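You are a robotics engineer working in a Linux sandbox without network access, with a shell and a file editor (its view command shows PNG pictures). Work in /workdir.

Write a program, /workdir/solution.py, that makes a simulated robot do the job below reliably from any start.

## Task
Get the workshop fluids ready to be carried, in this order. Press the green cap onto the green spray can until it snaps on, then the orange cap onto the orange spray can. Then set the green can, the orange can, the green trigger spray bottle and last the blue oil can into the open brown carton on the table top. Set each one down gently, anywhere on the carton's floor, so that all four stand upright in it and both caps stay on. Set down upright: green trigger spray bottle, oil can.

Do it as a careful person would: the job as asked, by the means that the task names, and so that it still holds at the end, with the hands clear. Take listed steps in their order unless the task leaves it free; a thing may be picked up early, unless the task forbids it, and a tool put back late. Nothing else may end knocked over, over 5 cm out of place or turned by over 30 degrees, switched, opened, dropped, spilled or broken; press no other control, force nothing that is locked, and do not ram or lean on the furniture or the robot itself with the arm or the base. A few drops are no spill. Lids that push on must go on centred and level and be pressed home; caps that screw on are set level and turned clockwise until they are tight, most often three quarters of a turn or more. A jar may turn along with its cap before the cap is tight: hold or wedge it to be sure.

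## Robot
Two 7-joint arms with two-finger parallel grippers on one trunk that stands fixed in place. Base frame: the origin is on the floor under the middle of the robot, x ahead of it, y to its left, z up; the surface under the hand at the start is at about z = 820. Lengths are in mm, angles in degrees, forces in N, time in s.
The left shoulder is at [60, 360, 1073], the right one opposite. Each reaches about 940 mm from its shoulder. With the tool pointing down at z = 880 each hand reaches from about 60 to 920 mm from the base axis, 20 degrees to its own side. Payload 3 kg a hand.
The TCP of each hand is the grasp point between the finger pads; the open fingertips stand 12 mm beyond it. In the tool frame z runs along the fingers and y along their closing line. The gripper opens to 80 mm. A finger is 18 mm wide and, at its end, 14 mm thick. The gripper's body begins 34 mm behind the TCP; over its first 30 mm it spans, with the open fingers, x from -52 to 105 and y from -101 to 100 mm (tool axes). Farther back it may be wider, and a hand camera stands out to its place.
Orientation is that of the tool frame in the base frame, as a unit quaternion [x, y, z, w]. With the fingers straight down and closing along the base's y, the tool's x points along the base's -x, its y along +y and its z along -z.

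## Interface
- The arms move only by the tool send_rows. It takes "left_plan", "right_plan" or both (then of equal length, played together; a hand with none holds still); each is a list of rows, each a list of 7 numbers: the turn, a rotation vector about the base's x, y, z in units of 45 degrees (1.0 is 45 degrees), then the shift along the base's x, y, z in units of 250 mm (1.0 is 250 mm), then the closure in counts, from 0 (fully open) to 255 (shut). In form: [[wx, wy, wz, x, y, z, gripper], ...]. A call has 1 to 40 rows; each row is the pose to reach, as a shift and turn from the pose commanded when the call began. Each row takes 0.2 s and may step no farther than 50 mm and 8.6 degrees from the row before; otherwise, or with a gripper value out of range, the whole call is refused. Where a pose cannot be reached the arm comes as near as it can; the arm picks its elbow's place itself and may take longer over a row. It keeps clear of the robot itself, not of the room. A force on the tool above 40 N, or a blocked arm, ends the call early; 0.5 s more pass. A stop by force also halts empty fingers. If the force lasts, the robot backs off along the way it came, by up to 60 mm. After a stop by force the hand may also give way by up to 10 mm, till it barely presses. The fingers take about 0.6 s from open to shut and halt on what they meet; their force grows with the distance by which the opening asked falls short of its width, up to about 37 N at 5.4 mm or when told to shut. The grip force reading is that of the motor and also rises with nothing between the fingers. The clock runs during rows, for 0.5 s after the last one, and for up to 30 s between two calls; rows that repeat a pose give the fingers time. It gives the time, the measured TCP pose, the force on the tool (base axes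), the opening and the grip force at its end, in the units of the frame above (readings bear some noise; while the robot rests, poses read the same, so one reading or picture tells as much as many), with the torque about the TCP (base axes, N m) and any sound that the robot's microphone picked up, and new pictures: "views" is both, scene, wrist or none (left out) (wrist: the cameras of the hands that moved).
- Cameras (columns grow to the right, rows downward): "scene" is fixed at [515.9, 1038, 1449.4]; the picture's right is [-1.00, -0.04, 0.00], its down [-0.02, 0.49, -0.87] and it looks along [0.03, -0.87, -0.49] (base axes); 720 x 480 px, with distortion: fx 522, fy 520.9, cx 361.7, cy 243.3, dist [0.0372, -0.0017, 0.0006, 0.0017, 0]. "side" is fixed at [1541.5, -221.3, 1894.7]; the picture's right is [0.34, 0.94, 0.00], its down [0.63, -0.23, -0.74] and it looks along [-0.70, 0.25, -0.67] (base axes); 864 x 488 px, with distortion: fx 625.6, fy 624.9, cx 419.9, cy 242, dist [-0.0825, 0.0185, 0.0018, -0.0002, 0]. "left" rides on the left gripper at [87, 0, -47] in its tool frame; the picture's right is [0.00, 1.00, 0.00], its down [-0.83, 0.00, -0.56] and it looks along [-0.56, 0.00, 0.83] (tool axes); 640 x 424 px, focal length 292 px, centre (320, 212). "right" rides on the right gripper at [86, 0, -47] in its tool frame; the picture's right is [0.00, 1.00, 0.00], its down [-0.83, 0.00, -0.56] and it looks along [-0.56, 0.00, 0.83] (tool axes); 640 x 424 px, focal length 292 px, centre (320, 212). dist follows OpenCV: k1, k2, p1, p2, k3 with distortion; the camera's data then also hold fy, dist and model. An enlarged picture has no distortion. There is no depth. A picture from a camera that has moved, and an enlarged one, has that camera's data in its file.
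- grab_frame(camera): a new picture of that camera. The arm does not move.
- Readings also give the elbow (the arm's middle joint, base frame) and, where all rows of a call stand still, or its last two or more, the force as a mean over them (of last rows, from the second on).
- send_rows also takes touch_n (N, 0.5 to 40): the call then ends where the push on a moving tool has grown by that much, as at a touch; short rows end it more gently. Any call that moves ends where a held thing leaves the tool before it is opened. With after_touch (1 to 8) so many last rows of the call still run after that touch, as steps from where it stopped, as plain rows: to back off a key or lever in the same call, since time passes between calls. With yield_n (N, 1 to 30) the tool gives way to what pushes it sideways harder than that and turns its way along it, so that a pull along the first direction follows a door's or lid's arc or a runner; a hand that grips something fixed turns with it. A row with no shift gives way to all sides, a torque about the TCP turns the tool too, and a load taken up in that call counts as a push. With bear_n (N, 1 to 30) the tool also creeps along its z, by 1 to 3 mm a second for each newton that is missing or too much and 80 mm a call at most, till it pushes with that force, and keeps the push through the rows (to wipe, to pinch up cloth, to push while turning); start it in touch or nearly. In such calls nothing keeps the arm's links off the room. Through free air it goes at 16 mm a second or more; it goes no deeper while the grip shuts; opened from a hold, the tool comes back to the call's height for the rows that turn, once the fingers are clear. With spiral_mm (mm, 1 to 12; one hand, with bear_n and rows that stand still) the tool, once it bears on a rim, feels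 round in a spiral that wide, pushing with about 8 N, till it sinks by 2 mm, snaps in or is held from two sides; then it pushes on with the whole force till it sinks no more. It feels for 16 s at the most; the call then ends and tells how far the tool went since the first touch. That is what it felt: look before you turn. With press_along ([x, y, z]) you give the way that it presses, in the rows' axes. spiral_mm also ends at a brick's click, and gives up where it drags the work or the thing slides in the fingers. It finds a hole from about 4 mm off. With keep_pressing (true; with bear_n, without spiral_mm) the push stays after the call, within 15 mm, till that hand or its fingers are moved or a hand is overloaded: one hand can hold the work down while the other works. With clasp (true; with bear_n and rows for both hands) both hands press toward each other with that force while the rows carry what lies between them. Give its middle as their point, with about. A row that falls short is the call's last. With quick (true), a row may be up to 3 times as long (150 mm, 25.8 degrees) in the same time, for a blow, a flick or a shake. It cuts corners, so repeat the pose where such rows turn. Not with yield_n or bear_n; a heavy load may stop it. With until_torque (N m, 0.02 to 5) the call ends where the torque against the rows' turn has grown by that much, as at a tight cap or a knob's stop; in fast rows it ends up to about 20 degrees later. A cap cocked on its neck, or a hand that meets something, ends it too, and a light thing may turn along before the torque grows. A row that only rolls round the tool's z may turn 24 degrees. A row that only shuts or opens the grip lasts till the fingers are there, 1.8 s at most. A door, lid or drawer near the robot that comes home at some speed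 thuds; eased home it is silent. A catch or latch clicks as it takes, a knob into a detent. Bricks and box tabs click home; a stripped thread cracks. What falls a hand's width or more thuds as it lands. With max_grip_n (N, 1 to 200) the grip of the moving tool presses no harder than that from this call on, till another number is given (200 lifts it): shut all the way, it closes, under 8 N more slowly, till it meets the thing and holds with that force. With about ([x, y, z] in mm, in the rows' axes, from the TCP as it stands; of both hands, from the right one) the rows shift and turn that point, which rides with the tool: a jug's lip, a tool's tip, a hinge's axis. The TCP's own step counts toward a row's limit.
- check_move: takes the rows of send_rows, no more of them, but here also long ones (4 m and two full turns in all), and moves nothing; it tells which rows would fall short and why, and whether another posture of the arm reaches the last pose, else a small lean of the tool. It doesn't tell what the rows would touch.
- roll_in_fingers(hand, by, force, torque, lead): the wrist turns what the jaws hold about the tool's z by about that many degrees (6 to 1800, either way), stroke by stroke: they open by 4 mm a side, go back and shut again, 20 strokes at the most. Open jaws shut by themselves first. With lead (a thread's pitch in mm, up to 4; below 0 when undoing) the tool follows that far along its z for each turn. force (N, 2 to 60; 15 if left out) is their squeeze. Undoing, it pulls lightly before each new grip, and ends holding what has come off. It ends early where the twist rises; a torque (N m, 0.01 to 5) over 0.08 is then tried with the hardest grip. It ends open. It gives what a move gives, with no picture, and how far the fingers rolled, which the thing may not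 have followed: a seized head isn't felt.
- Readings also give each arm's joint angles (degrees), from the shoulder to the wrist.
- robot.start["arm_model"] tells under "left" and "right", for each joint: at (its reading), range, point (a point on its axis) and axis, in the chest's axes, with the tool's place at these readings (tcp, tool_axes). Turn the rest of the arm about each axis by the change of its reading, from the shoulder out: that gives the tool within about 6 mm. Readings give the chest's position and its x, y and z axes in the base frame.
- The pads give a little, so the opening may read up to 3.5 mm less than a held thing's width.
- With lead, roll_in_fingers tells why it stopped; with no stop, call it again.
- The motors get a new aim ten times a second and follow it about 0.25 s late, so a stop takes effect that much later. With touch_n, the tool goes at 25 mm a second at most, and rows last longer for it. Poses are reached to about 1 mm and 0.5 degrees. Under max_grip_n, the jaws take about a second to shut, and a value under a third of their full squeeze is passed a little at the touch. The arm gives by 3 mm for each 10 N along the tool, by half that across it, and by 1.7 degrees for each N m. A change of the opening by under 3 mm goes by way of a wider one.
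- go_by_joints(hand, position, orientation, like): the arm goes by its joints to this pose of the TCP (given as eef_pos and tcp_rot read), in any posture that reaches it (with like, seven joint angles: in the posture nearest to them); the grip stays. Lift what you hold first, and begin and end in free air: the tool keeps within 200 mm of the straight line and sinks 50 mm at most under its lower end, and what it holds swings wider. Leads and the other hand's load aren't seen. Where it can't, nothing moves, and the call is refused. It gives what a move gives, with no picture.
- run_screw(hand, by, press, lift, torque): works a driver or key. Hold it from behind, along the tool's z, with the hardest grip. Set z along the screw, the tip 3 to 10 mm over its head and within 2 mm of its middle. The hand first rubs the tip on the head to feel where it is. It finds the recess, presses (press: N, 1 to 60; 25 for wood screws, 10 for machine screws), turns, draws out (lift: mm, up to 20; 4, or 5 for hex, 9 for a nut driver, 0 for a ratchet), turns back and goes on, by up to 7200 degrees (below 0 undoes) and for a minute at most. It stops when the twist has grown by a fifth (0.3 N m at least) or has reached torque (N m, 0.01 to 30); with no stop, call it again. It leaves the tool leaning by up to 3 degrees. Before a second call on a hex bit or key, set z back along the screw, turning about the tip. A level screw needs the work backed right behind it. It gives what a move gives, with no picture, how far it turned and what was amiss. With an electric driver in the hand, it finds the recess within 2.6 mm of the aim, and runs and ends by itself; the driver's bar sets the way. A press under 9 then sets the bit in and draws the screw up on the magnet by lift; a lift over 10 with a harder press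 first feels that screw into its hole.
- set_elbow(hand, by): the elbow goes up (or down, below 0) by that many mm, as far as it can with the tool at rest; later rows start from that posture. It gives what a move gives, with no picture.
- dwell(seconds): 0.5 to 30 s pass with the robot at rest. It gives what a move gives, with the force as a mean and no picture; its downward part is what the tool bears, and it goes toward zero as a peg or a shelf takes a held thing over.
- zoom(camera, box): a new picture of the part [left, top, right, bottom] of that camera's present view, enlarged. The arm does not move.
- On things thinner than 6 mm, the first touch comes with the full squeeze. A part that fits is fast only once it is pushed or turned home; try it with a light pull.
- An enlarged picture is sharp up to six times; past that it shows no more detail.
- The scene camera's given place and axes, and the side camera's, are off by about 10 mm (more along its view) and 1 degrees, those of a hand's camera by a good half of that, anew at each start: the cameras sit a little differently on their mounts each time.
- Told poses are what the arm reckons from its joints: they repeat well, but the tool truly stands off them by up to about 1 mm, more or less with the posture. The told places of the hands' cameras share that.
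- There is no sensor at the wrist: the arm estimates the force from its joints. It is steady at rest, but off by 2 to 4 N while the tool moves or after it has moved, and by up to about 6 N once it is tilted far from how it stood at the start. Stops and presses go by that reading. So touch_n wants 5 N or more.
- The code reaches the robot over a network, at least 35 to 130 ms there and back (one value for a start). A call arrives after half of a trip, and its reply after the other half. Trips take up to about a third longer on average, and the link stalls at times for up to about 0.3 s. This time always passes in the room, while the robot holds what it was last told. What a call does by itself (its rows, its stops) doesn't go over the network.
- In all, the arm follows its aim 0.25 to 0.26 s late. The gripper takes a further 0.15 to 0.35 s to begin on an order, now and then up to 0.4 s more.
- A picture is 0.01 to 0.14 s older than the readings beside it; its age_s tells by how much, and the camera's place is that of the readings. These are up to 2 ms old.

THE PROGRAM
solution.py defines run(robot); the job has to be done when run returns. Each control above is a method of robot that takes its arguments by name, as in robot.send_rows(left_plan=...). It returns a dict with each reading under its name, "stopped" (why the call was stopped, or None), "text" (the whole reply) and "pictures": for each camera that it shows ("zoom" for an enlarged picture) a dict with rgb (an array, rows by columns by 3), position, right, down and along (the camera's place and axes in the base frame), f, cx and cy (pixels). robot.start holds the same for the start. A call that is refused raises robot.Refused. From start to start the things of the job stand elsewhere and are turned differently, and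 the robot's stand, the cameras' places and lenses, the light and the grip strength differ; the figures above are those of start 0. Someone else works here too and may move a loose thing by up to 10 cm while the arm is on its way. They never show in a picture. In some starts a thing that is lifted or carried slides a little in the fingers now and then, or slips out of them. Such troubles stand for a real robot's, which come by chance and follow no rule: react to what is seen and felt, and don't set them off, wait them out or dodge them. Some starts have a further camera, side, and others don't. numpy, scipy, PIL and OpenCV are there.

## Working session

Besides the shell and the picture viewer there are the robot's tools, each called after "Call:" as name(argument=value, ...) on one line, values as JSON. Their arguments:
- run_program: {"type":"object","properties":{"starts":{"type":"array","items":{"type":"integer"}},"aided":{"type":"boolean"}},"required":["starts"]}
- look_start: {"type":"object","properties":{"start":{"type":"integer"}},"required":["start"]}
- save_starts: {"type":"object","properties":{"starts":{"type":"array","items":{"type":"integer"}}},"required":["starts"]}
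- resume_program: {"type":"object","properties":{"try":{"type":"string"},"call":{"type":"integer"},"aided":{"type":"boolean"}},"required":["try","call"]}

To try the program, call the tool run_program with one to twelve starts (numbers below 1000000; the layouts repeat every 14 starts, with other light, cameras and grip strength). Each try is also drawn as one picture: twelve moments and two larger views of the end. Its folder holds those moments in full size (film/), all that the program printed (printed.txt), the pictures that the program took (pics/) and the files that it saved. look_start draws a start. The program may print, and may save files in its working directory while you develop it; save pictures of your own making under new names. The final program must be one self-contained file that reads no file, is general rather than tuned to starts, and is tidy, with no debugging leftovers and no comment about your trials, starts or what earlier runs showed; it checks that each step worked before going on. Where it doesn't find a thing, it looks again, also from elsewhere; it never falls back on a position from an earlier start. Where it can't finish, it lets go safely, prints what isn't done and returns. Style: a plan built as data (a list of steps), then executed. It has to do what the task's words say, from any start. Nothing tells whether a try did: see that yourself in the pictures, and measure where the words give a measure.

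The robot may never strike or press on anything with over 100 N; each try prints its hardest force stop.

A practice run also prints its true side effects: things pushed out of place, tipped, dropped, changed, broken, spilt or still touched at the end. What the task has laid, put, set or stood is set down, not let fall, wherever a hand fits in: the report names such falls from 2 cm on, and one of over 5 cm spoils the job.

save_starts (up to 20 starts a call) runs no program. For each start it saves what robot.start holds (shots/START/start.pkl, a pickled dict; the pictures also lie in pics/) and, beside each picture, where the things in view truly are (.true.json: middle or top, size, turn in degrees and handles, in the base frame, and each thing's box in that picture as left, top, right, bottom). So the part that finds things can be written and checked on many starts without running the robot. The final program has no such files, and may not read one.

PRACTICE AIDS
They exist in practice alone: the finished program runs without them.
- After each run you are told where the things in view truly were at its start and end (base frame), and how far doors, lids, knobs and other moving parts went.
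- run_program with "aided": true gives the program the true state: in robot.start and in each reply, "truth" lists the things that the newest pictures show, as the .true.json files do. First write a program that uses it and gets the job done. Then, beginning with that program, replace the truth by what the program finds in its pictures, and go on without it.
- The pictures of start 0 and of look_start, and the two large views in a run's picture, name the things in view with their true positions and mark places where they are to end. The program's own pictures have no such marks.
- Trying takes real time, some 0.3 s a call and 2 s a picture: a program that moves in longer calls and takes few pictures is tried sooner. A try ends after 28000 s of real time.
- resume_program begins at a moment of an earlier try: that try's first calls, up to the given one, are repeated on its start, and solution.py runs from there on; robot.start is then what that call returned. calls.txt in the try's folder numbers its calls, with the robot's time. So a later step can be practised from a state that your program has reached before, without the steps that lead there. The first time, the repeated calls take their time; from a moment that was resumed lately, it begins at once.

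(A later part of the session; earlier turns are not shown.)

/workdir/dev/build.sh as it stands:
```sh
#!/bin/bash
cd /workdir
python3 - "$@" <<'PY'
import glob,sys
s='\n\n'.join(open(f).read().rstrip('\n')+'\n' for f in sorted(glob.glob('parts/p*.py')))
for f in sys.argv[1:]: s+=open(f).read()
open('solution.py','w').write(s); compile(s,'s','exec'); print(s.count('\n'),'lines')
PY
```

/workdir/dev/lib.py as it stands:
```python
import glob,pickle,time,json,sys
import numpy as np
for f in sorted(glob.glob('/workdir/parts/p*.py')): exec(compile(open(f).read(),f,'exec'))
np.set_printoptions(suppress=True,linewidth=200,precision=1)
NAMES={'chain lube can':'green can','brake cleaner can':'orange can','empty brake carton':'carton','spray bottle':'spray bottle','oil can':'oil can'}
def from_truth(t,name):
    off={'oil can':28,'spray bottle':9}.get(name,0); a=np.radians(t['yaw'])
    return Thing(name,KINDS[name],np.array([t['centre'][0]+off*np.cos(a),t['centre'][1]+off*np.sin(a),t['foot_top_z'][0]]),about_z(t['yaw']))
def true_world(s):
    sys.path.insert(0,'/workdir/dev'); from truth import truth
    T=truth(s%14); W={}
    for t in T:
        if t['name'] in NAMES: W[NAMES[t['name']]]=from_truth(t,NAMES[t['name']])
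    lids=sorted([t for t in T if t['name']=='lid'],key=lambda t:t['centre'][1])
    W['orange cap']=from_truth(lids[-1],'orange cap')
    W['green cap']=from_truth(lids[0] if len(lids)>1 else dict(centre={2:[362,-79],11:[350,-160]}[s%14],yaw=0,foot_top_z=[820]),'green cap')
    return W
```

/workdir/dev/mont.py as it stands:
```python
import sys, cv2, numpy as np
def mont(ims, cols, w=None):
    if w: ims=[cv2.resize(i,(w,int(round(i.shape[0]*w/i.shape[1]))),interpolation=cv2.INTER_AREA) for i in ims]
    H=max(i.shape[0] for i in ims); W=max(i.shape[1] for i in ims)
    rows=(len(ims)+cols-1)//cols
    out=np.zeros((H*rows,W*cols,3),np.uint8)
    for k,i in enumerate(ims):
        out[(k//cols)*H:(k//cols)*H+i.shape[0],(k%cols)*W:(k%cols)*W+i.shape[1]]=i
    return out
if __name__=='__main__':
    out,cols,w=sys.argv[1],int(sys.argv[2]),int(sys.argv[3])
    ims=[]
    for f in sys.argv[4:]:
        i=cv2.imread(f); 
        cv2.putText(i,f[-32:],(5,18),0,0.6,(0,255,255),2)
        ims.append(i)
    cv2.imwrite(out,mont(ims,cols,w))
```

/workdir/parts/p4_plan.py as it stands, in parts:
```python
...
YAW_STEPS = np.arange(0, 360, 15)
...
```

View /workdir/dev/m1.png

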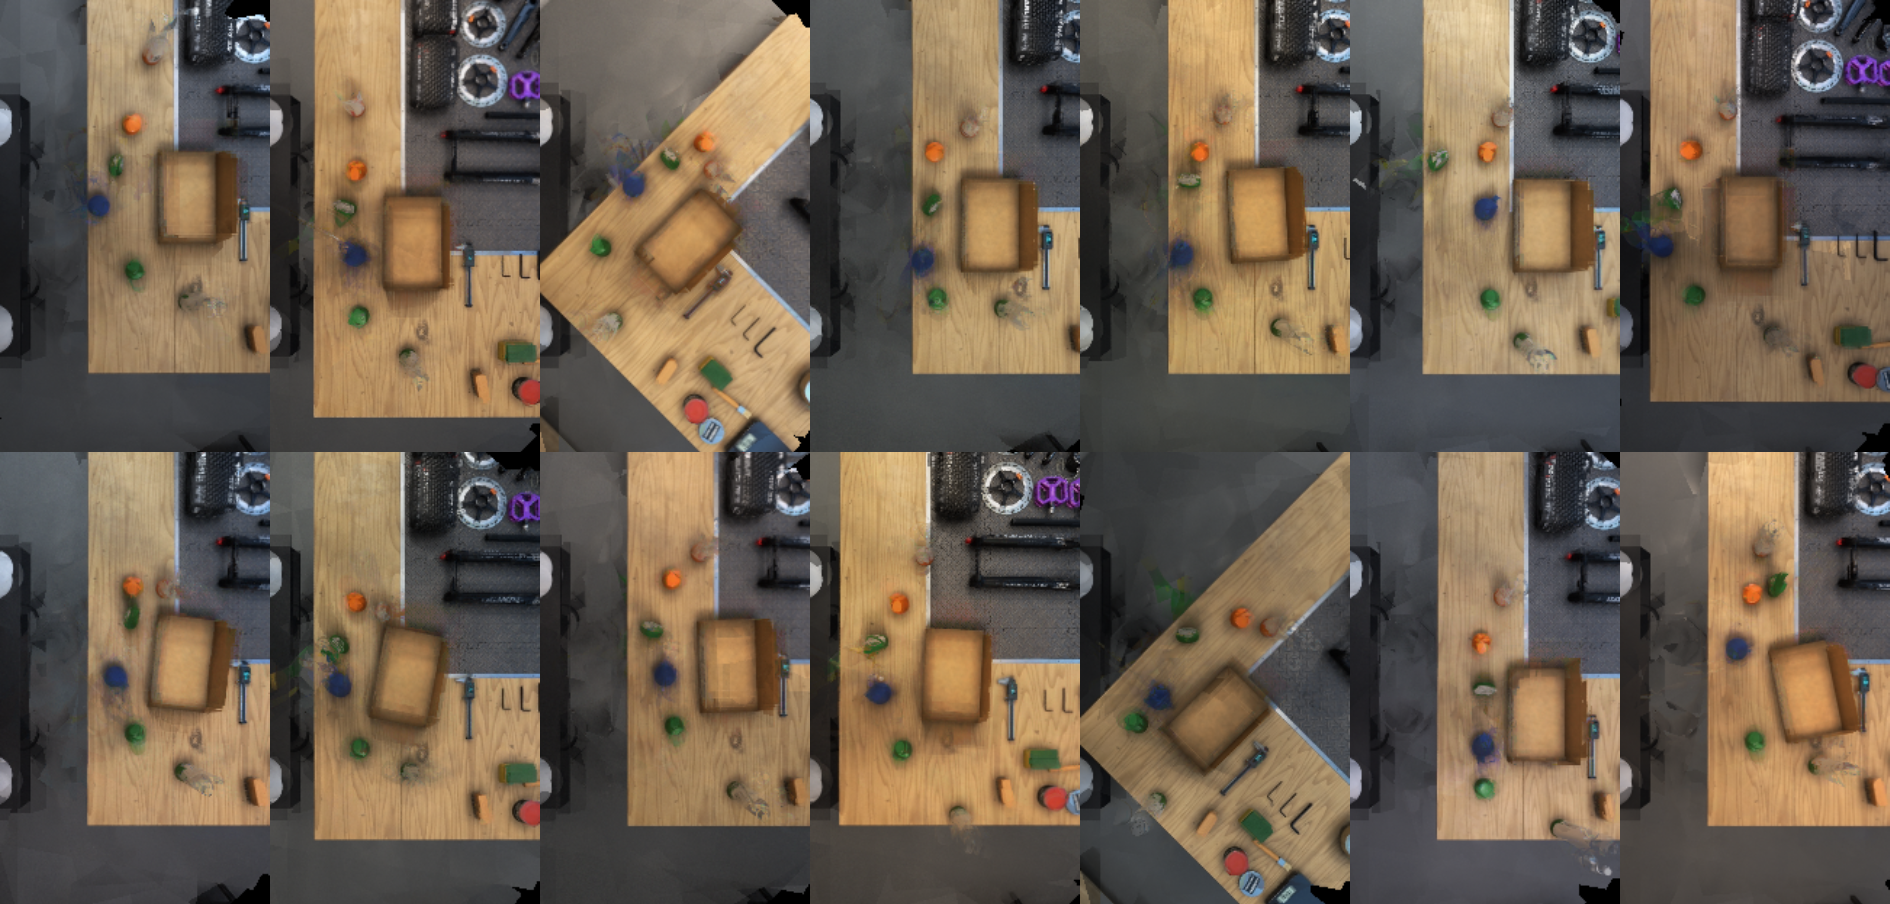

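```bash
cd /workdir; cat > dev/ed.py <<'E'
def sub(f,a,b,n=1):
    f='/workdir/parts/'+[x for x in __import__('os').listdir('/workdir/parts') if x.startswith(f)][0]
    s=open(f).read(); assert s.count(a)>=1,(f,a); assert n==0 or s.count(a)==n,(f,a,s.count(a)); open(f,'w').write(s.replace(a,b))
E
cd dev; python3 - <<'E'
from ed import sub
sub('p2','(28, 28), (32, 40))','(28, 28), (30, 34), (32, 40))')
sub('p4','yaws = YAW_STEPS if grasp.yaw is None','yaws = np.arange(0, 360, 5) if grasp.yaw is None')
E
export OPENBLAS_NUM_THREADS=1; time python3 tp.py 2>&1 | cut -c1-220; ./build.sh dev/spy.py
```

```text
0 |r 0 c0.2^215|l -34 c2.3^215|r 34 c0.7+1.0^121|l 15 c0.3+0.4^121|l -15 c0.4+0.7^120|l 30 c1.3+1.2^188 6s
1 |r 0 c0.8^215|l -28 c1.8^215|r 0 c0.0+0.0^121|l 0 c0.1+0.0^121|l 0 c0.0+0.6^263|r -30 c0.6+0.6^121 10s
2 |r -15 c1.2^215|l -28 c2.7^215|r -15 c0.3+0.3^120|l 0 c0.0+0.6^121|l 12 c0.3+0.4^120|l 30 c0.7+0.7^121 8s
3 |r 15 c1.1^215|l 0 c0.3^215|r 28 c0.5+0.6^121|l 15 c0.3+0.6^121|l 0 c0.2+0.4^121|r 30 c0.6+1.0^121 6s
4 |r 15 c1.1^215|l -34 c6.6^215|r 15 c0.3+0.8^121|l 15 c0.4+0.7^121|l 15 c0.3+0.3^121|l -38 c1.1+1.2^263 7s
5 |r 0 c0.1^215|l -28 c3.3^215|r 28 c0.6+0.8^121|l 34 c0.7+1.1^121|r 15 c1.0+0.8^263|l 30 c0.8+1.1^121 5s
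6 |r -15 c1.1^215|l -28 c1.8^215|r 0 c0.0+0.4^121|l 0 c0.0+0.4^121|l 0 c0.1+0.0^121|r -30 c1.3+0.6^121 9s
7 |r 0 c0.1^215|l 15 c4.3^263|r 28 c0.6+0.7^121|l 15 c0.3+0.6^121|l 0 c0.2+0.3^121|r 30 c0.7+1.4^121 7s
8 |r -28 c1.8^215|l 28 c3.7^215|r 0 c0.0+0.0^121|l 0 c0.0+0.0^121|l 0 c0.0+0.5^263|r -30 c0.6+0.7^121 9s
9 |r 28 c2.2^215|l -15 c1.2^215|r 28 c0.5+0.8^121|l 28 c0.6+0.8^121|l -15 c0.3+0.8^120|l 30 c0.6+1.3^188 7s
10 |r 0 c0.5^215|l -28 c1.8^215|r 0 c0.0+0.0^121|l 0 c0.0+0.0^121|l 0 c0.1+0.4^263|r 30 c0.8+0.8^121 10s
11 |r 0 c3.4^215|l -34 c2.8^215|r 0 c0.5+0.1^121|l 15 c0.3+0.4^121|r 0 c0.6+0.2^188|r -30 c0.7+1.0^121 10s
12 |r 28 c1.9^215|l 0 c0.0^215|r 34 c0.7+1.0^121|l 15 c0.3+0.4^121|r 15 c0.8+0.4^213|r 30 c0.6+1.1^121 7s
13 |r -15 c1.2^215|l 15 c3.3^263|r 28 c0.5+0.7^121|l 28 c0.6+0.6^121|l 0 c0.2+1.1^188|r -30 c2.0+1.0^121 6s
1626 lines
real	1m47.021s
user	1m46.180s
sys	0m0.099s
```

Call:
run_program(starts=[28,29,30,31,32,33,34,35])

```text
start 28: the program ran to its end; ended at 324 s after 188 calls; force stops 0; side effects: none; picture: runs/012_start28/film.png
truly, at the start (base frame, mm): chain lube can middle [792.0, -263.0, 901.0], turned 49.0 degrees; brake cleaner can middle [670.0, 584.0, 901.0], turned -109.0 degrees; empty brake carton middle [790.0, 94.0, 865.0], turned -90.0 degrees; spray bottle middle [550.0, 215.0, 932.0], turned -99.0 degrees; oil can middle [516.0, 69.0, 913.0], turned -179.0 degrees; spray bottle trigger middle [555.0, 246.0, 1000.0], turned to -0.0 degrees (shut 0.0, open 20.0); lid middle [600.0, 344.0, 843.0], turned -90.0 degrees; lid middle [610.0, -156.0, 843.0], turned -90.0 degrees
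truly, at the end (base frame, mm): chain lube can middle [837.0, -12.0, 904.0], turned 9.0 degrees; brake cleaner can middle [739.0, -14.0, 904.0], turned -154.0 degrees; empty brake carton middle [790.0, 94.0, 865.0], turned -90.0 degrees; spray bottle middle [763.0, 97.0, 935.0], turned -179.0 degrees; oil can middle [840.0, 145.0, 916.0], turned 103.0 degrees
truly, parts that move: spray bottle trigger turns from 0 (shut) to 20 (open) degrees: -0 at the start, -0 to -0 on the way, -0 at the end; sliding jaw slides from 0 (shut) to 125 (open) mm: 0 at the start, 0 to 0 on the way, 0 at the end; red rebound knob turns from 0 (shut) to 180 (open) degrees: 0 at the start, 0 to 0 on the way, 0 at the end
164 trouble: the left hand was stopped: stopped in row 5 (left hand): the held thing left the tool; the commanded pose is now the measured one

start 29: the program ran to its end; ended at 304 s after 176 calls; force stops 0; side effects: none; picture: runs/012_start29/film.png
truly, at the start (base frame, mm): chain lube can middle [625.0, -455.0, 901.0], turned -115.0 degrees; brake cleaner can middle [444.0, 406.0, 901.0], turned 177.0 degrees; empty brake carton middle [640.0, -60.0, 865.0], turned -90.0 degrees; spray bottle middle [418.0, 60.0, 932.0], turned 158.0 degrees; oil can middle [417.0, -93.0, 913.0], turned -22.0 degrees; spray bottle trigger middle [446.0, 49.0, 1000.0], turned to -0.0 degrees (shut 0.0, open 20.0); lid middle [460.0, -310.0, 843.0], turned -90.0 degrees; thru axle middle [760.0, 233.0, 864.0], turned -41.0 degrees; lid middle [450.0, 190.0, 843.0], turned -90.0 degrees; red rebound knob middle [737.0, 311.0, 839.0], turned to 0.0 degrees (shut 0.0, open 180.0)
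truly, at the end (base frame, mm): chain lube can middle [641.0, -60.0, 904.0], turned -75.0 degrees; brake cleaner can middle [589.0, 48.0, 904.0], turned 143.0 degrees; empty brake carton middle [640.0, -60.0, 865.0], turned -90.0 degrees; spray bottle middle [692.0, 28.0, 935.0], turned 105.0 degrees; oil can middle [637.0, -150.0, 916.0], turned -30.0 degrees
truly, parts that move: spray bottle trigger turns from 0 (shut) to 20 (open) degrees: -0 at the start, -0 to -0 on the way, -0 at the end; red rebound knob turns from 0 (shut) to 180 (open) degrees: 0 at the start, 0 to 0 on the way, 0 at the end; sliding jaw slides from 0 (shut) to 125 (open) mm: 0 at the start, 0 to 0 on the way, 0 at the end

start 30: the program ran to its end; ended at 278 s after 166 calls; force stops 0; side effects: none; picture: runs/012_start30/film.png
truly, at the start (base frame, mm): chain lube can middle [401.0, -332.0, 901.0], turned 118.0 degrees; brake cleaner can middle [742.0, 191.0, 901.0], turned -26.0 degrees; empty brake carton middle [655.0, -55.0, 865.0], turned -135.0 degrees; spray bottle middle [590.0, 230.0, 932.0], turned -52.0 degrees; oil can middle [453.0, 109.0, 913.0], turned 53.0 degrees; spray bottle trigger middle [571.0, 254.0, 1000.0], turned to -0.0 degrees (shut 0.0, open 20.0); lid middle [708.0, 282.0, 843.0], turned -135.0 degrees; lid middle [362.0, -79.0, 843.0], turned -135.0 degrees
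truly, at the end (base frame, mm): chain lube can middle [611.0, -167.0, 904.0], turned 127.0 degrees; brake cleaner can middle [540.0, -97.0, 904.0], turned -36.0 degrees; empty brake carton middle [655.0, -55.0, 865.0], turned -135.0 degrees; spray bottle middle [654.0, -58.0, 935.0], turned -30.0 degrees; oil can middle [721.0, 3.0, 916.0], turned 105.0 degrees; parts brush middle [580.0, -495.0, 837.0], turned -125.0 degrees
truly, parts that move: spray bottle trigger turns from 0 (shut) to 20 (open) degrees: -0 at the start, -0 to -0 on the way, -0 at the end; sliding jaw slides from 0 (shut) to 125 (open) mm: 0 at the start, 0 to 0 on the way, 0 at the end; red rebound knob turns from 0 (shut) to 180 (open) degrees: 0 at the start, 0 to 0 on the way, 0 at the end

start 31: the program ran to its end; ended at 281 s after 172 calls; force stops 0; side effects: none; picture: runs/012_start31/film.png
truly, at the start (base frame, mm): chain lube can middle [813.0, -285.0, 901.0], turned -106.0 degrees; brake cleaner can middle [696.0, 334.0, 901.0], turned -170.0 degrees; empty brake carton middle [766.0, 0.0, 865.0], turned -90.0 degrees; spray bottle middle [572.0, 78.0, 932.0], turned -127.0 degrees; oil can middle [536.0, -90.0, 913.0], turned -90.0 degrees; spray bottle trigger middle [591.0, 102.0, 1000.0], turned to -0.0 degrees (shut 0.0, open 20.0); lid middle [576.0, 250.0, 843.0], turned -90.0 degrees; lid middle [586.0, -250.0, 843.0], turned -90.0 degrees
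truly, at the end (base frame, mm): chain lube can middle [811.0, -29.0, 904.0], turned -119.0 degrees; brake cleaner can middle [817.0, 110.0, 904.0], turned -165.0 degrees; empty brake carton middle [766.0, 0.0, 865.0], turned -90.0 degrees; spray bottle middle [716.0, 89.0, 935.0], turned 74.0 degrees; oil can middle [731.0, -49.0, 916.0], turned -106.0 degrees
truly, parts that move: spray bottle trigger turns from 0 (shut) to 20 (open) degrees: -0 at the start, -0 to -0 on the way, -0 at the end; sliding jaw slides from 0 (shut) to 125 (open) mm: 0 at the start, 0 to 0 on the way, 0 at the end; red rebound knob turns from 0 (shut) to 180 (open) degrees: 0 at the start, 0 to 0 on the way, 0 at the end

start 32: the program ran to its end; ended at 290 s after 166 calls; force stops 0; side effects: none; picture: runs/012_start32/film.png
truly, at the start (base frame, mm): chain lube can middle [834.0, -351.0, 901.0], turned -30.0 degrees; brake cleaner can middle [639.0, 378.0, 901.0], turned -176.0 degrees; empty brake carton middle [757.0, 34.0, 865.0], turned -87.0 degrees; spray bottle middle [532.0, 152.0, 932.0], turned 177.0 degrees; oil can middle [513.0, -77.0, 913.0], turned -122.0 degrees; spray bottle trigger middle [562.0, 151.0, 1000.0], turned to -0.0 degrees (shut 0.0, open 20.0); lid middle [570.0, -250.0, 843.0], turned -90.0 degrees; lid middle [560.0, 250.0, 843.0], turned -90.0 degrees
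truly, at the end (base frame, mm): chain lube can middle [810.0, -70.0, 904.0], turned 53.0 degrees; brake cleaner can middle [713.0, -74.0, 904.0], turned 107.0 degrees; empty brake carton middle [757.0, 34.0, 865.0], turned -87.0 degrees; spray bottle middle [726.0, 34.0, 935.0], turned 138.0 degrees; oil can middle [799.0, 86.0, 916.0], turned 93.0 degrees
truly, parts that move: spray bottle trigger turns from 0 (shut) to 20 (open) degrees: -0 at the start, -0 to -0 on the way, -0 at the end; sliding jaw slides from 0 (shut) to 125 (open) mm: 0 at the start, 0 to 0 on the way, 0 at the end; red rebound knob turns from 0 (shut) to 180 (open) degrees: 0 at the start, 0 to 0 on the way, 0 at the end

start 33: the program ran to its end; ended at 279 s after 169 calls; force stops 0; side effects: none; picture: runs/012_start33/film.png
truly, at the start (base frame, mm): chain lube can middle [743.0, -397.0, 901.0], turned -109.0 degrees; brake cleaner can middle [667.0, 369.0, 901.0], turned 95.0 degrees; empty brake carton middle [809.0, 0.0, 865.0], turned -90.0 degrees; spray bottle middle [461.0, 231.0, 932.0], turned -133.0 degrees; oil can middle [598.0, 34.0, 913.0], turned 55.0 degrees; spray bottle trigger middle [482.0, 253.0, 1000.0], turned to -0.0 degrees (shut 0.0, open 20.0); lid middle [619.0, 250.0, 843.0], turned -90.0 degrees; lid middle [629.0, -250.0, 843.0], turned -90.0 degrees
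truly, at the end (base frame, mm): chain lube can middle [853.0, -110.0, 904.0], turned -138.0 degrees; brake cleaner can middle [857.0, 59.0, 904.0], turned 136.0 degrees; empty brake carton middle [809.0, 0.0, 865.0], turned -90.0 degrees; spray bottle middle [756.0, -73.0, 935.0], turned -90.0 degrees; oil can middle [782.0, 61.0, 916.0], turned 122.0 degrees
truly, parts that move: spray bottle trigger turns from 0 (shut) to 20 (open) degrees: -0 at the start, -0 to -0 on the way, -0 at the end; red rebound knob turns from 0 (shut) to 180 (open) degrees: 0 at the start, 0 to 0 on the way, 0 at the end; sliding jaw slides from 0 (shut) to 125 (open) mm: 0 at the start, 0 to 0 on the way, 0 at the end

start 34: the program ran to its end; ended at 291 s after 164 calls; force stops 0; side effects: none; picture: runs/012_start34/film.png
truly, at the start (base frame, mm): chain lube can middle [673.0, -381.0, 901.0], turned 89.0 degrees; brake cleaner can middle [519.0, 395.0, 901.0], turned 4.0 degrees; empty brake carton middle [590.0, 9.0, 865.0], turned -90.0 degrees; spray bottle middle [333.0, 101.0, 932.0], turned -73.0 degrees; oil can middle [321.0, -85.0, 913.0], turned 159.0 degrees; spray bottle trigger middle [324.0, 130.0, 1000.0], turned to -0.0 degrees (shut 0.0, open 20.0); lid middle [400.0, 259.0, 843.0], turned -90.0 degrees; thru axle middle [710.0, 283.0, 864.0], turned -41.0 degrees; lid middle [410.0, -241.0, 843.0], turned -90.0 degrees; red rebound knob middle [687.0, 360.0, 839.0], turned to 0.0 degrees (shut 0.0, open 180.0); slide gauge middle [761.0, -101.0, 826.0], turned -90.0 degrees
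truly, at the end (base frame, mm): chain lube can middle [540.0, 115.0, 904.0], turned 134.0 degrees; brake cleaner can middle [540.0, 13.0, 904.0], turned -46.0 degrees; empty brake carton middle [590.0, 9.0, 865.0], turned -90.0 degrees; spray bottle middle [637.0, 104.0, 935.0], turned -75.0 degrees; oil can middle [629.0, -43.0, 916.0], turned -75.0 degrees
truly, parts that move: spray bottle trigger turns from 0 (shut) to 20 (open) degrees: -0 at the start, -0 to -0 on the way, -0 at the end; red rebound knob turns from 0 (shut) to 180 (open) degrees: 0 at the start, 0 to 0 on the way, 0 at the end; sliding jaw slides from 0 (shut) to 125 (open) mm: -0 at the start, -0 to -0 on the way, -0 at the end

start 35: the program ran to its end; ended at 278 s after 170 calls; force stops 0; side effects: none; picture: runs/012_start35/film.png
truly, at the start (base frame, mm): chain lube can middle [782.0, -325.0, 901.0], turned -70.0 degrees; brake cleaner can middle [715.0, 305.0, 901.0], turned -95.0 degrees; empty brake carton middle [771.0, 48.0, 865.0], turned -96.0 degrees; spray bottle middle [600.0, 196.0, 932.0], turned 77.0 degrees; oil can middle [526.0, 24.0, 913.0], turned -48.0 degrees; spray bottle trigger middle [593.0, 166.0, 1000.0], turned to -0.0 degrees (shut 0.0, open 20.0); lid middle [610.0, -191.0, 843.0], turned -90.0 degrees; lid middle [600.0, 309.0, 843.0], turned -90.0 degrees
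truly, at the end (base frame, mm): chain lube can middle [809.0, -8.0, 904.0], turned -5.0 degrees; brake cleaner can middle [835.0, 151.0, 904.0], turned -121.0 degrees; empty brake carton middle [771.0, 48.0, 865.0], turned -96.0 degrees; spray bottle middle [723.0, 122.0, 935.0], turned 83.0 degrees; oil can middle [739.0, -7.0, 916.0], turned -126.0 degrees
truly, parts that move: spray bottle trigger turns from 0 (shut) to 20 (open) degrees: -0 at the start, -0 to -0 on the way, -0 at the end; sliding jaw slides from 0 (shut) to 125 (open) mm: 0 at the start, 0 to 0 on the way, 0 at the end; red rebound knob turns from 0 (shut) to 180 (open) degrees: 0 at the start, 0 to 0 on the way, 0 at the end
```

View /workdir/runs/012_start28/film.png

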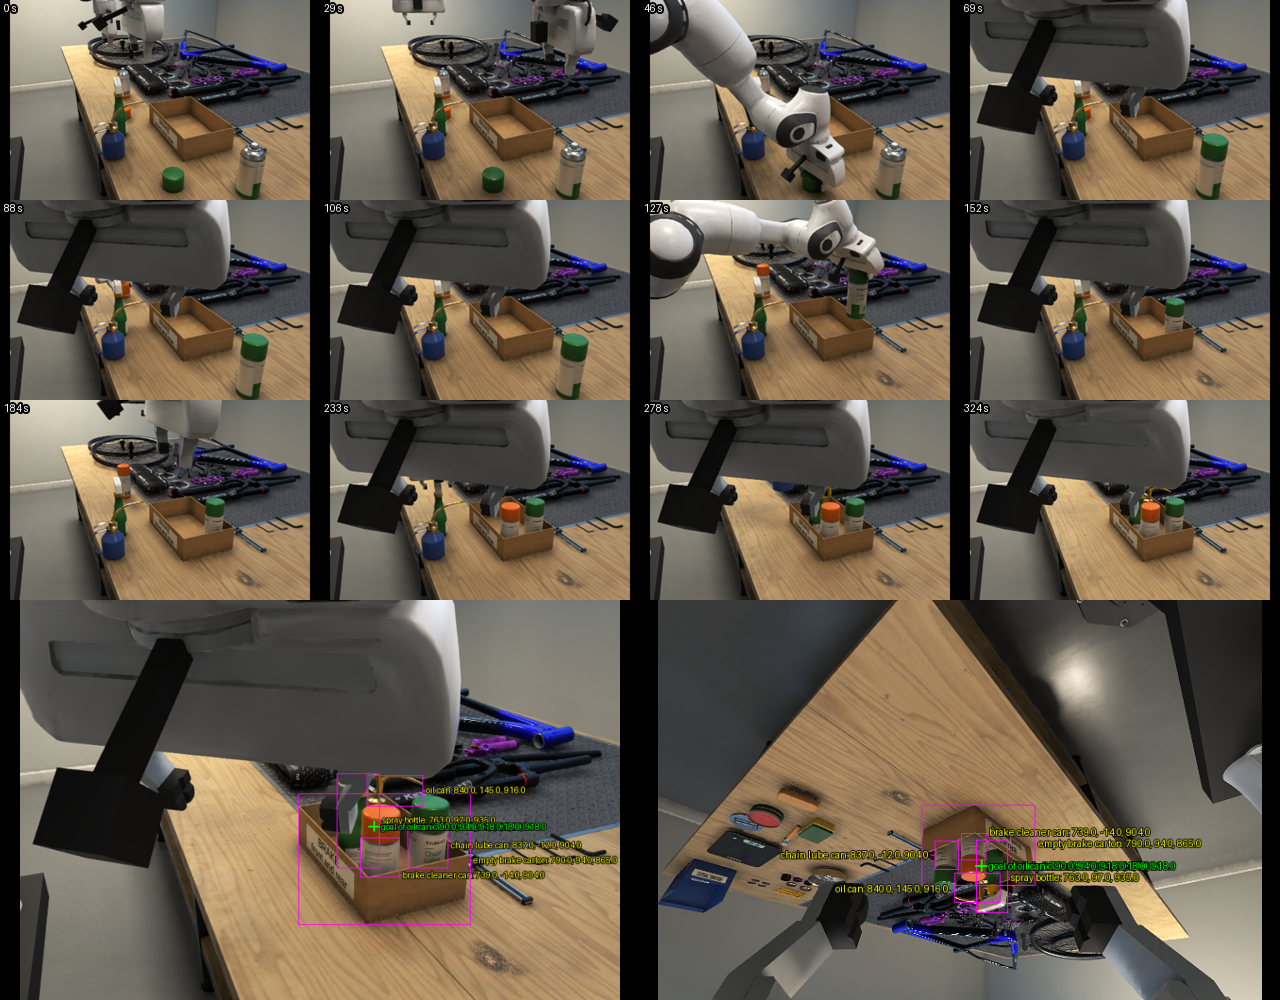

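```bash
cd /workdir; grep -B8 -A12 'left the tool; the c' runs/012_start28/trace.txt | grep -v ^look | cut -c1-260 | head -24; for s in 28 29 30 31 32 33 34 35; do echo $s $(grep -c snap runs/012_start$s/trace.txt) $(grep -c '## done' runs/012_start$s/trace.txt) $(grep -c heard runs/012_start$s/trace.txt); done
```

```text
151.8 l [671.7, 584.4, 1058.0, 19.9, 15.1] F[-0.9, -1.2, -0.9] w80.0  
153.0 l [672.1, 585.7, 1057.2, 19.8, 14.8] F[0.6, -1.9, -1.3] w80.0  
154.3 l [672.5, 582.6, 1042.7, 20.4, 14.9] F[-0.2, 0.2, -0.6] w80.0  
158.3 l [672.6, 581.7, 971.8, 19.8, 15.2] F[0.4, -0.3, -0.5] w80.0  
160.3 l [672.4, 582.1, 972.2, 19.8, 15.2] F[0.7, -0.8, -0.9] w64.8  
161.9 l [672.6, 581.9, 1002.3, 19.8, 15.2] F[-1.1, -0.8, -4.9] w64.8  
163.8 l [672.2, 581.9, 1091.5, 19.7, 15.3] F[-0.1, -2.1, -0.9] w0.0  (left hand): the held thing left the tool; the commanded pose is now the measured one 
## trouble: the left hand was stopped: stopped in row 5 (left hand): the held thing left the tool; the commanded pose is now the measured one
165.6 l [672.3, 582.0, 1091.3, 19.7, 15.2] F[0.0, -1.6, -1.1] w80.0  
167.0 l [672.5, 582.0, 1120.3, 19.7, 15.2] F[0.5, -1.2, -1.3] w80.0  
169.2 l [536.7, 526.0, 1184.7, -15.0, 16.7] F[-1.2, -0.4, -1.3] w80.0  
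171.3 l [400.0, 469.7, 1250.6, -50.1, 18.0] F[-1.6, -2.4, -0.8] w80.0  
174.1 l [590.3, 199.7, 1229.3, -14.8, -24.2] F[0.0, -0.2, 0.3] w80.0  
177.5 l [619.3, 230.7, 1280.9, 59.6, -20.1] F[-0.9, -1.4, -1.4] w80.0  
28 2 6 2
29 2 6 2
30 2 6 2
31 2 6 2
32 2 6 2
33 2 6 2
34 2 6 2
35 2 6 2
```

Call:
run_program(starts=[36,37,38,39,40,41,42,43,44,45,46,47])

```text
start 36: the program ran to its end; ended at 283 s after 169 calls; force stops 0; side effects: none; picture: runs/013_start36/film.png
truly, at the start (base frame, mm): chain lube can middle [628.0, -323.0, 901.0], turned -148.0 degrees; brake cleaner can middle [539.0, 222.0, 901.0], turned -178.0 degrees; empty brake carton middle [616.0, -1.0, 865.0], turned -101.0 degrees; spray bottle middle [393.0, 107.0, 932.0], turned 136.0 degrees; oil can middle [394.0, -61.0, 913.0], turned 96.0 degrees; spray bottle trigger middle [415.0, 86.0, 1000.0], turned to -0.0 degrees (shut 0.0, open 20.0); thru axle middle [760.0, 333.0, 864.0], turned -41.0 degrees; lid middle [460.0, -245.0, 843.0], turned -90.0 degrees; lid middle [450.0, 255.0, 843.0], turned -90.0 degrees; red rebound knob middle [737.0, 411.0, 839.0], turned to 0.0 degrees (shut 0.0, open 180.0)
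truly, at the end (base frame, mm): chain lube can middle [618.0, 0.0, 904.0], turned -118.0 degrees; brake cleaner can middle [588.0, 117.0, 904.0], turned 157.0 degrees; empty brake carton middle [616.0, -1.0, 865.0], turned -101.0 degrees; spray bottle middle [684.0, 79.0, 935.0], turned 94.0 degrees; oil can middle [600.0, -88.0, 916.0], turned -42.0 degrees
truly, parts that move: spray bottle trigger turns from 0 (shut) to 20 (open) degrees: -0 at the start, -0 to -0 on the way, -0 at the end; red rebound knob turns from 0 (shut) to 180 (open) degrees: 0 at the start, 0 to 0 on the way, 0 at the end; sliding jaw slides from 0 (shut) to 125 (open) mm: 0 at the start, 0 to 0 on the way, 0 at the end

start 37: the program ran to its end; ended at 292 s after 169 calls; force stops 0; side effects: none; picture: runs/013_start37/film.png
truly, at the start (base frame, mm): chain lube can middle [823.0, -388.0, 901.0], turned 94.0 degrees; brake cleaner can middle [698.0, 429.0, 901.0], turned -83.0 degrees; empty brake carton middle [792.0, 40.0, 865.0], turned -88.0 degrees; spray bottle middle [524.0, 166.0, 932.0], turned -18.0 degrees; oil can middle [578.0, -20.0, 913.0], turned 89.0 degrees; spray bottle trigger middle [495.0, 176.0, 1000.0], turned to -0.0 degrees (shut 0.0, open 20.0); lid middle [600.0, 335.0, 843.0], turned -90.0 degrees; lid middle [610.0, -165.0, 843.0], turned -90.0 degrees
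truly, at the end (base frame, mm): chain lube can middle [842.0, -72.0, 904.0], turned 150.0 degrees; brake cleaner can middle [745.0, -67.0, 904.0], turned -51.0 degrees; empty brake carton middle [792.0, 40.0, 865.0], turned -88.0 degrees; spray bottle middle [762.0, 35.0, 935.0], turned -178.0 degrees; oil can middle [844.0, 95.0, 916.0], turned 107.0 degrees
truly, parts that move: spray bottle trigger turns from 0 (shut) to 20 (open) degrees: -0 at the start, -0 to -0 on the way, -0 at the end; sliding jaw slides from 0 (shut) to 125 (open) mm: -0 at the start, -0 to -0 on the way, -0 at the end; red rebound knob turns from 0 (shut) to 180 (open) degrees: 0 at the start, 0 to 0 on the way, 0 at the end

start 38: the program ran to its end; ended at 287 s after 169 calls; force stops 0; side effects: none; picture: runs/013_start38/film.png
truly, at the start (base frame, mm): chain lube can middle [659.0, -475.0, 901.0], turned 149.0 degrees; brake cleaner can middle [543.0, 415.0, 901.0], turned 64.0 degrees; empty brake carton middle [639.0, 5.0, 865.0], turned 87.0 degrees; spray bottle middle [389.0, 122.0, 932.0], turned 179.0 degrees; oil can middle [363.0, -52.0, 913.0], turned -9.0 degrees; spray bottle trigger middle [419.0, 122.0, 1000.0], turned to -0.0 degrees (shut 0.0, open 20.0); lid middle [459.0, 250.0, 843.0], turned -90.0 degrees; lid middle [469.0, -250.0, 843.0], turned -90.0 degrees; parts brush middle [810.0, -390.0, 837.0], turned -80.0 degrees; thru axle middle [710.0, 383.0, 864.0], turned -41.0 degrees
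truly, at the end (base frame, mm): chain lube can middle [687.0, -26.0, 904.0], turned -173.0 degrees; brake cleaner can middle [595.0, 115.0, 904.0], turned 43.0 degrees; empty brake carton middle [639.0, 5.0, 865.0], turned 87.0 degrees; spray bottle middle [695.0, 91.0, 935.0], turned 88.0 degrees; oil can middle [604.0, -46.0, 916.0], turned -108.0 degrees
truly, parts that move: spray bottle trigger turns from 0 (shut) to 20 (open) degrees: -0 at the start, -0 to -0 on the way, -0 at the end; red rebound knob turns from 0 (shut) to 180 (open) degrees: 0 at the start, 0 to 0 on the way, 0 at the end; sliding jaw slides from 0 (shut) to 125 (open) mm: 0 at the start, 0 to 0 on the way, 0 at the end

start 39: the program ran to its end; ended at 284 s after 163 calls; force stops 0; side effects: none; picture: runs/013_start39/film.png
truly, at the start (base frame, mm): chain lube can middle [412.0, -426.0, 901.0], turned 161.0 degrees; brake cleaner can middle [798.0, 169.0, 901.0], turned -41.0 degrees; empty brake carton middle [614.0, -143.0, 865.0], turned 45.0 degrees; spray bottle middle [510.0, 142.0, 932.0], turned 0.0 degrees; oil can middle [399.0, -56.0, 913.0], turned -38.0 degrees; spray bottle trigger middle [479.0, 142.0, 1000.0], turned to -0.0 degrees (shut 0.0, open 20.0); parts brush middle [580.0, -495.0, 837.0], turned -125.0 degrees; slide gauge middle [696.0, -309.0, 826.0], turned -135.0 degrees; sliding jaw middle [752.0, -278.0, 828.0], slid to 0.0 (shut 0.0, open 125.0); sponge middle [743.0, -502.0, 836.0]; lid middle [696.0, 201.0, 843.0], turned -135.0 degrees; 4 mm hex key middle [823.0, -393.0, 822.0], turned -135.0 degrees; lid middle [349.0, -160.0, 843.0], turned -135.0 degrees
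truly, at the end (base frame, mm): chain lube can middle [725.0, -107.0, 904.0], turned -174.0 degrees; brake cleaner can middle [657.0, -31.0, 904.0], turned -57.0 degrees; empty brake carton middle [614.0, -143.0, 865.0], turned 45.0 degrees; spray bottle middle [585.0, -240.0, 935.0], turned 30.0 degrees; oil can middle [545.0, -163.0, 916.0], turned 59.0 degrees; spray bottle trigger middle [558.0, -255.0, 1003.0], turned to -0.0 degrees (shut 0.0, open 20.0); parts brush middle [580.0, -495.0, 837.0], turned -125.0 degrees
truly, parts that move: spray bottle trigger turns from 0 (shut) to 20 (open) degrees: -0 at the start, -0 to -0 on the way, -0 at the end; sliding jaw slides from 0 (shut) to 125 (open) mm: 0 at the start, 0 to 0 on the way, 0 at the end; red rebound knob turns from 0 (shut) to 180 (open) degrees: 0 at the start, 0 to 0 on the way, 0 at the end

start 40: the program ran to its end; ended at 279 s after 168 calls; force stops 0; side effects: none; picture: runs/013_start40/film.png
truly, at the start (base frame, mm): chain lube can middle [872.0, -519.0, 901.0], turned 25.0 degrees; brake cleaner can middle [674.0, 278.0, 901.0], turned -69.0 degrees; empty brake carton middle [790.0, -129.0, 865.0], turned -90.0 degrees; spray bottle middle [618.0, -40.0, 932.0], turned 179.0 degrees; oil can middle [611.0, -208.0, 913.0], turned -99.0 degrees; spray bottle trigger middle [649.0, -41.0, 1000.0], turned to -0.0 degrees (shut 0.0, open 20.0); lid middle [610.0, -379.0, 843.0], turned -90.0 degrees; lid middle [600.0, 121.0, 843.0], turned -90.0 degrees
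truly, at the end (base frame, mm): chain lube can middle [835.0, -23.0, 904.0], turned 65.0 degrees; brake cleaner can middle [736.0, -23.0, 904.0], turned -54.0 degrees; empty brake carton middle [790.0, -129.0, 865.0], turned -90.0 degrees; spray bottle middle [757.0, -128.0, 935.0], turned -179.0 degrees; oil can middle [842.0, -178.0, 916.0], turned -105.0 degrees
truly, parts that move: spray bottle trigger turns from 0 (shut) to 20 (open) degrees: -0 at the start, -0 to -0 on the way, -0 at the end; red rebound knob turns from 0 (shut) to 180 (open) degrees: 0 at the start, 0 to 0 on the way, 0 at the end; sliding jaw slides from 0 (shut) to 125 (open) mm: 0 at the start, 0 to 0 on the way, 0 at the end

start 41: the program ran to its end; ended at 305 s after 167 calls; force stops 0; side effects: none; picture: runs/013_start41/film.png
truly, at the start (base frame, mm): chain lube can middle [827.0, -302.0, 901.0], turned -38.0 degrees; brake cleaner can middle [635.0, 447.0, 901.0], turned 164.0 degrees; empty brake carton middle [786.0, -47.0, 865.0], turned -79.0 degrees; spray bottle middle [683.0, 323.0, 932.0], turned -103.0 degrees; oil can middle [523.0, 95.0, 913.0], turned 6.0 degrees; spray bottle trigger middle [690.0, 353.0, 1000.0], turned to -0.0 degrees (shut 0.0, open 20.0); lid middle [610.0, -218.0, 843.0], turned -90.0 degrees; lid middle [600.0, 282.0, 843.0], turned -90.0 degrees
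truly, at the end (base frame, mm): chain lube can middle [838.0, -67.0, 904.0], turned 24.0 degrees; brake cleaner can middle [815.0, 74.0, 904.0], turned 165.0 degrees; empty brake carton middle [786.0, -47.0, 865.0], turned -79.0 degrees; spray bottle middle [718.0, 30.0, 935.0], turned 86.0 degrees; oil can middle [762.0, -103.0, 916.0], turned -94.0 degrees
truly, parts that move: spray bottle trigger turns from 0 (shut) to 20 (open) degrees: -0 at the start, -0 to -0 on the way, -0 at the end; sliding jaw slides from 0 (shut) to 125 (open) mm: 0 at the start, 0 to 0 on the way, 0 at the end; red rebound knob turns from 0 (shut) to 180 (open) degrees: 0 at the start, 0 to 0 on the way, 0 at the end

start 42: the program ran to its end; ended at 308 s after 178 calls; force stops 0; side effects: none; picture: runs/013_start42/film.png
truly, at the start (base frame, mm): chain lube can middle [792.0, -263.0, 901.0], turned 49.0 degrees; brake cleaner can middle [670.0, 584.0, 901.0], turned -109.0 degrees; empty brake carton middle [790.0, 94.0, 865.0], turned -90.0 degrees; spray bottle middle [550.0, 215.0, 932.0], turned -99.0 degrees; oil can middle [516.0, 69.0, 913.0], turned -179.0 degrees; spray bottle trigger middle [555.0, 246.0, 1000.0], turned to -0.0 degrees (shut 0.0, open 20.0); lid middle [610.0, -156.0, 843.0], turned -90.0 degrees; lid middle [600.0, 344.0, 843.0], turned -90.0 degrees
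truly, at the end (base frame, mm): chain lube can middle [843.0, -19.0, 904.0], turned 9.0 degrees; brake cleaner can middle [737.0, -11.0, 904.0], turned -128.0 degrees; empty brake carton middle [790.0, 94.0, 865.0], turned -90.0 degrees; spray bottle middle [760.0, 95.0, 935.0], turned 180.0 degrees; oil can middle [839.0, 146.0, 916.0], turned 105.0 degrees
truly, parts that move: spray bottle trigger turns from 0 (shut) to 20 (open) degrees: -0 at the start, -0 to -0 on the way, -0 at the end; sliding jaw slides from 0 (shut) to 125 (open) mm: 0 at the start, 0 to 0 on the way, 0 at the end; red rebound knob turns from 0 (shut) to 180 (open) degrees: 0 at the start, 0 to 0 on the way, 0 at the end
219 trouble: the spray bottle is not where it was

start 43: the program ran to its end; ended at 295 s after 166 calls; force stops 0; side effects: none; picture: runs/013_start43/film.png
truly, at the start (base frame, mm): chain lube can middle [625.0, -455.0, 901.0], turned -115.0 degrees; brake cleaner can middle [444.0, 406.0, 901.0], turned 177.0 degrees; empty brake carton middle [640.0, -60.0, 865.0], turned -90.0 degrees; spray bottle middle [418.0, 60.0, 932.0], turned 158.0 degrees; oil can middle [417.0, -93.0, 913.0], turned -22.0 degrees; spray bottle trigger middle [446.0, 48.0, 1000.0], turned to -0.0 degrees (shut 0.0, open 20.0); lid middle [450.0, 190.0, 843.0], turned -90.0 degrees; thru axle middle [760.0, 233.0, 864.0], turned -41.0 degrees; lid middle [460.0, -310.0, 843.0], turned -90.0 degrees; red rebound knob middle [737.0, 310.0, 839.0], turned to 0.0 degrees (shut 0.0, open 180.0)
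truly, at the end (base frame, mm): chain lube can middle [640.0, -61.0, 904.0], turned -75.0 degrees; brake cleaner can middle [590.0, 50.0, 904.0], turned 143.0 degrees; empty brake carton middle [640.0, -60.0, 865.0], turned -90.0 degrees; spray bottle middle [691.0, 29.0, 935.0], turned 105.0 degrees; oil can middle [637.0, -147.0, 916.0], turned -30.0 degrees
truly, parts that move: spray bottle trigger turns from 0 (shut) to 20 (open) degrees: -0 at the start, -0 to -0 on the way, -0 at the end; red rebound knob turns from 0 (shut) to 180 (open) degrees: 0 at the start, 0 to 0 on the way, 0 at the end; sliding jaw slides from 0 (shut) to 125 (open) mm: 0 at the start, 0 to 0 on the way, 0 at the end

start 44: the program ran to its end; ended at 273 s after 159 calls; force stops 0; side effects: none; picture: runs/013_start44/film.png
truly, at the start (base frame, mm): chain lube can middle [401.0, -332.0, 901.0], turned 118.0 degrees; brake cleaner can middle [742.0, 191.0, 901.0], turned -26.0 degrees; empty brake carton middle [655.0, -55.0, 865.0], turned -135.0 degrees; spray bottle middle [590.0, 230.0, 932.0], turned -52.0 degrees; oil can middle [453.0, 109.0, 913.0], turned 53.0 degrees; spray bottle trigger middle [571.0, 254.0, 1000.0], turned to -0.0 degrees (shut 0.0, open 20.0); slide gauge middle [709.0, -228.0, 826.0], turned -135.0 degrees; sliding jaw middle [764.0, -197.0, 828.0], slid to 0.0 (shut 0.0, open 125.0); 4 mm hex key middle [836.0, -312.0, 822.0], turned -135.0 degrees
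truly, at the end (base frame, mm): chain lube can middle [612.0, -170.0, 904.0], turned 127.0 degrees; brake cleaner can middle [545.0, -92.0, 904.0], turned -36.0 degrees; empty brake carton middle [655.0, -55.0, 865.0], turned -135.0 degrees; spray bottle middle [655.0, -56.0, 935.0], turned -30.0 degrees; oil can middle [722.0, 3.0, 916.0], turned 106.0 degrees; parts brush middle [580.0, -495.0, 837.0], turned -125.0 degrees
truly, parts that move: spray bottle trigger turns from 0 (shut) to 20 (open) degrees: -0 at the start, -0 to -0 on the way, -0 at the end; sliding jaw slides from 0 (shut) to 125 (open) mm: 0 at the start, 0 to 0 on the way, 0 at the end; red rebound knob turns from 0 (shut) to 180 (open) degrees: 0 at the start, 0 to 0 on the way, 0 at the end

start 45: the program ran to its end; ended at 334 s after 209 calls; force stops 0; side effects: none; picture: runs/013_start45/film.png
truly, at the start (base frame, mm): chain lube can middle [813.0, -285.0, 901.0], turned -106.0 degrees; brake cleaner can middle [696.0, 334.0, 901.0], turned -170.0 degrees; empty brake carton middle [766.0, 0.0, 865.0], turned -90.0 degrees; spray bottle middle [572.0, 78.0, 932.0], turned -127.0 degrees; oil can middle [536.0, -90.0, 913.0], turned -90.0 degrees; spray bottle trigger middle [591.0, 102.0, 1000.0], turned to -0.0 degrees (shut 0.0, open 20.0); lid middle [586.0, -250.0, 843.0], turned -90.0 degrees; lid middle [576.0, 250.0, 843.0], turned -90.0 degrees
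truly, at the end (base frame, mm): chain lube can middle [813.0, -285.0, 901.0], turned -106.0 degrees; brake cleaner can middle [696.0, 334.0, 901.0], turned -170.0 degrees; empty brake carton middle [766.0, 0.0, 865.0], turned -90.0 degrees; spray bottle middle [572.0, 78.0, 932.0], turned -127.0 degrees; oil can middle [536.0, -90.0, 913.0], turned -90.0 degrees
truly, parts that move: spray bottle trigger turns from 0 (shut) to 20 (open) degrees: -0 at the start, -0 to -0 on the way, -0 at the end; sliding jaw slides from 0 (shut) to 125 (open) mm: 0 at the start, 0 to 0 on the way, 0 at the end
45 trouble: the right hand has no free way
70 trouble: the right hand has no free way
91 trouble: the right hand has no free way
111 trouble: the right hand has no free way
130 trouble: the right hand has no free way
151 trouble: the right hand has no free way
171 trouble: the right hand has no free way
192 trouble: the right hand has no free way
211 trouble: the right hand has no free way
230 trouble: the right hand has no free way
250 trouble: the right hand has no free way
271 trouble: the right hand has no free way
290 trouble: the right hand has no free way
311 trouble: the right hand has no free way
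334 not done: press the green cap onto the green can
334 not done: press the orange cap onto the orange can
334 not done: set the green can into the carton
334 not done: set the orange can into the carton
334 not done: set the spray bottle into the carton
334 not done: set the oil can into the carton

start 46: the program ran to its end; ended at 283 s after 165 calls; force stops 0; side effects: none; picture: runs/013_start46/film.png
truly, at the start (base frame, mm): chain lube can middle [834.0, -351.0, 901.0], turned -30.0 degrees; brake cleaner can middle [639.0, 378.0, 901.0], turned -176.0 degrees; empty brake carton middle [757.0, 34.0, 865.0], turned -87.0 degrees; spray bottle middle [531.0, 152.0, 932.0], turned 177.0 degrees; oil can middle [513.0, -77.0, 913.0], turned -122.0 degrees; spray bottle trigger middle [562.0, 151.0, 1000.0], turned to -0.0 degrees (shut 0.0, open 20.0); lid middle [570.0, -250.0, 843.0], turned -90.0 degrees; lid middle [560.0, 250.0, 843.0], turned -90.0 degrees
truly, at the end (base frame, mm): chain lube can middle [810.0, -69.0, 904.0], turned 54.0 degrees; brake cleaner can middle [713.0, -74.0, 904.0], turned 93.0 degrees; empty brake carton middle [757.0, 34.0, 865.0], turned -87.0 degrees; spray bottle middle [723.0, 34.0, 935.0], turned 138.0 degrees; oil can middle [797.0, 88.0, 916.0], turned 93.0 degrees
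truly, parts that move: spray bottle trigger turns from 0 (shut) to 20 (open) degrees: -0 at the start, -0 to -0 on the way, -0 at the end; sliding jaw slides from 0 (shut) to 125 (open) mm: 0 at the start, 0 to 0 on the way, 0 at the end; red rebound knob turns from 0 (shut) to 180 (open) degrees: 0 at the start, 0 to 0 on the way, 0 at the end

start 47: the program ran to its end; ended at 283 s after 165 calls; force stops 0; side effects: none; picture: runs/013_start47/film.png
truly, at the start (base frame, mm): chain lube can middle [743.0, -397.0, 901.0], turned -109.0 degrees; brake cleaner can middle [667.0, 369.0, 901.0], turned 95.0 degrees; empty brake carton middle [809.0, 0.0, 865.0], turned -90.0 degrees; spray bottle middle [461.0, 231.0, 932.0], turned -133.0 degrees; oil can middle [598.0, 34.0, 913.0], turned 55.0 degrees; spray bottle trigger middle [482.0, 253.0, 1000.0], turned to -0.0 degrees (shut 0.0, open 20.0); lid middle [629.0, -250.0, 843.0], turned -90.0 degrees; lid middle [619.0, 250.0, 843.0], turned -90.0 degrees
truly, at the end (base frame, mm): chain lube can middle [854.0, -105.0, 904.0], turned -139.0 degrees; brake cleaner can middle [857.0, 53.0, 904.0], turned 120.0 degrees; empty brake carton middle [809.0, 0.0, 865.0], turned -90.0 degrees; spray bottle middle [757.0, -89.0, 935.0], turned -106.0 degrees; oil can middle [780.0, 58.0, 916.0], turned 119.0 degrees
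truly, parts that move: spray bottle trigger turns from 0 (shut) to 20 (open) degrees: -0 at the start, -0 to -0 on the way, -0 at the end; red rebound knob turns from 0 (shut) to 180 (open) degrees: 0 at the start, 0 to 0 on the way, 0 at the end; sliding jaw slides from 0 (shut) to 125 (open) mm: 0 at the start, 0 to 0 on the way, 0 at the end
```

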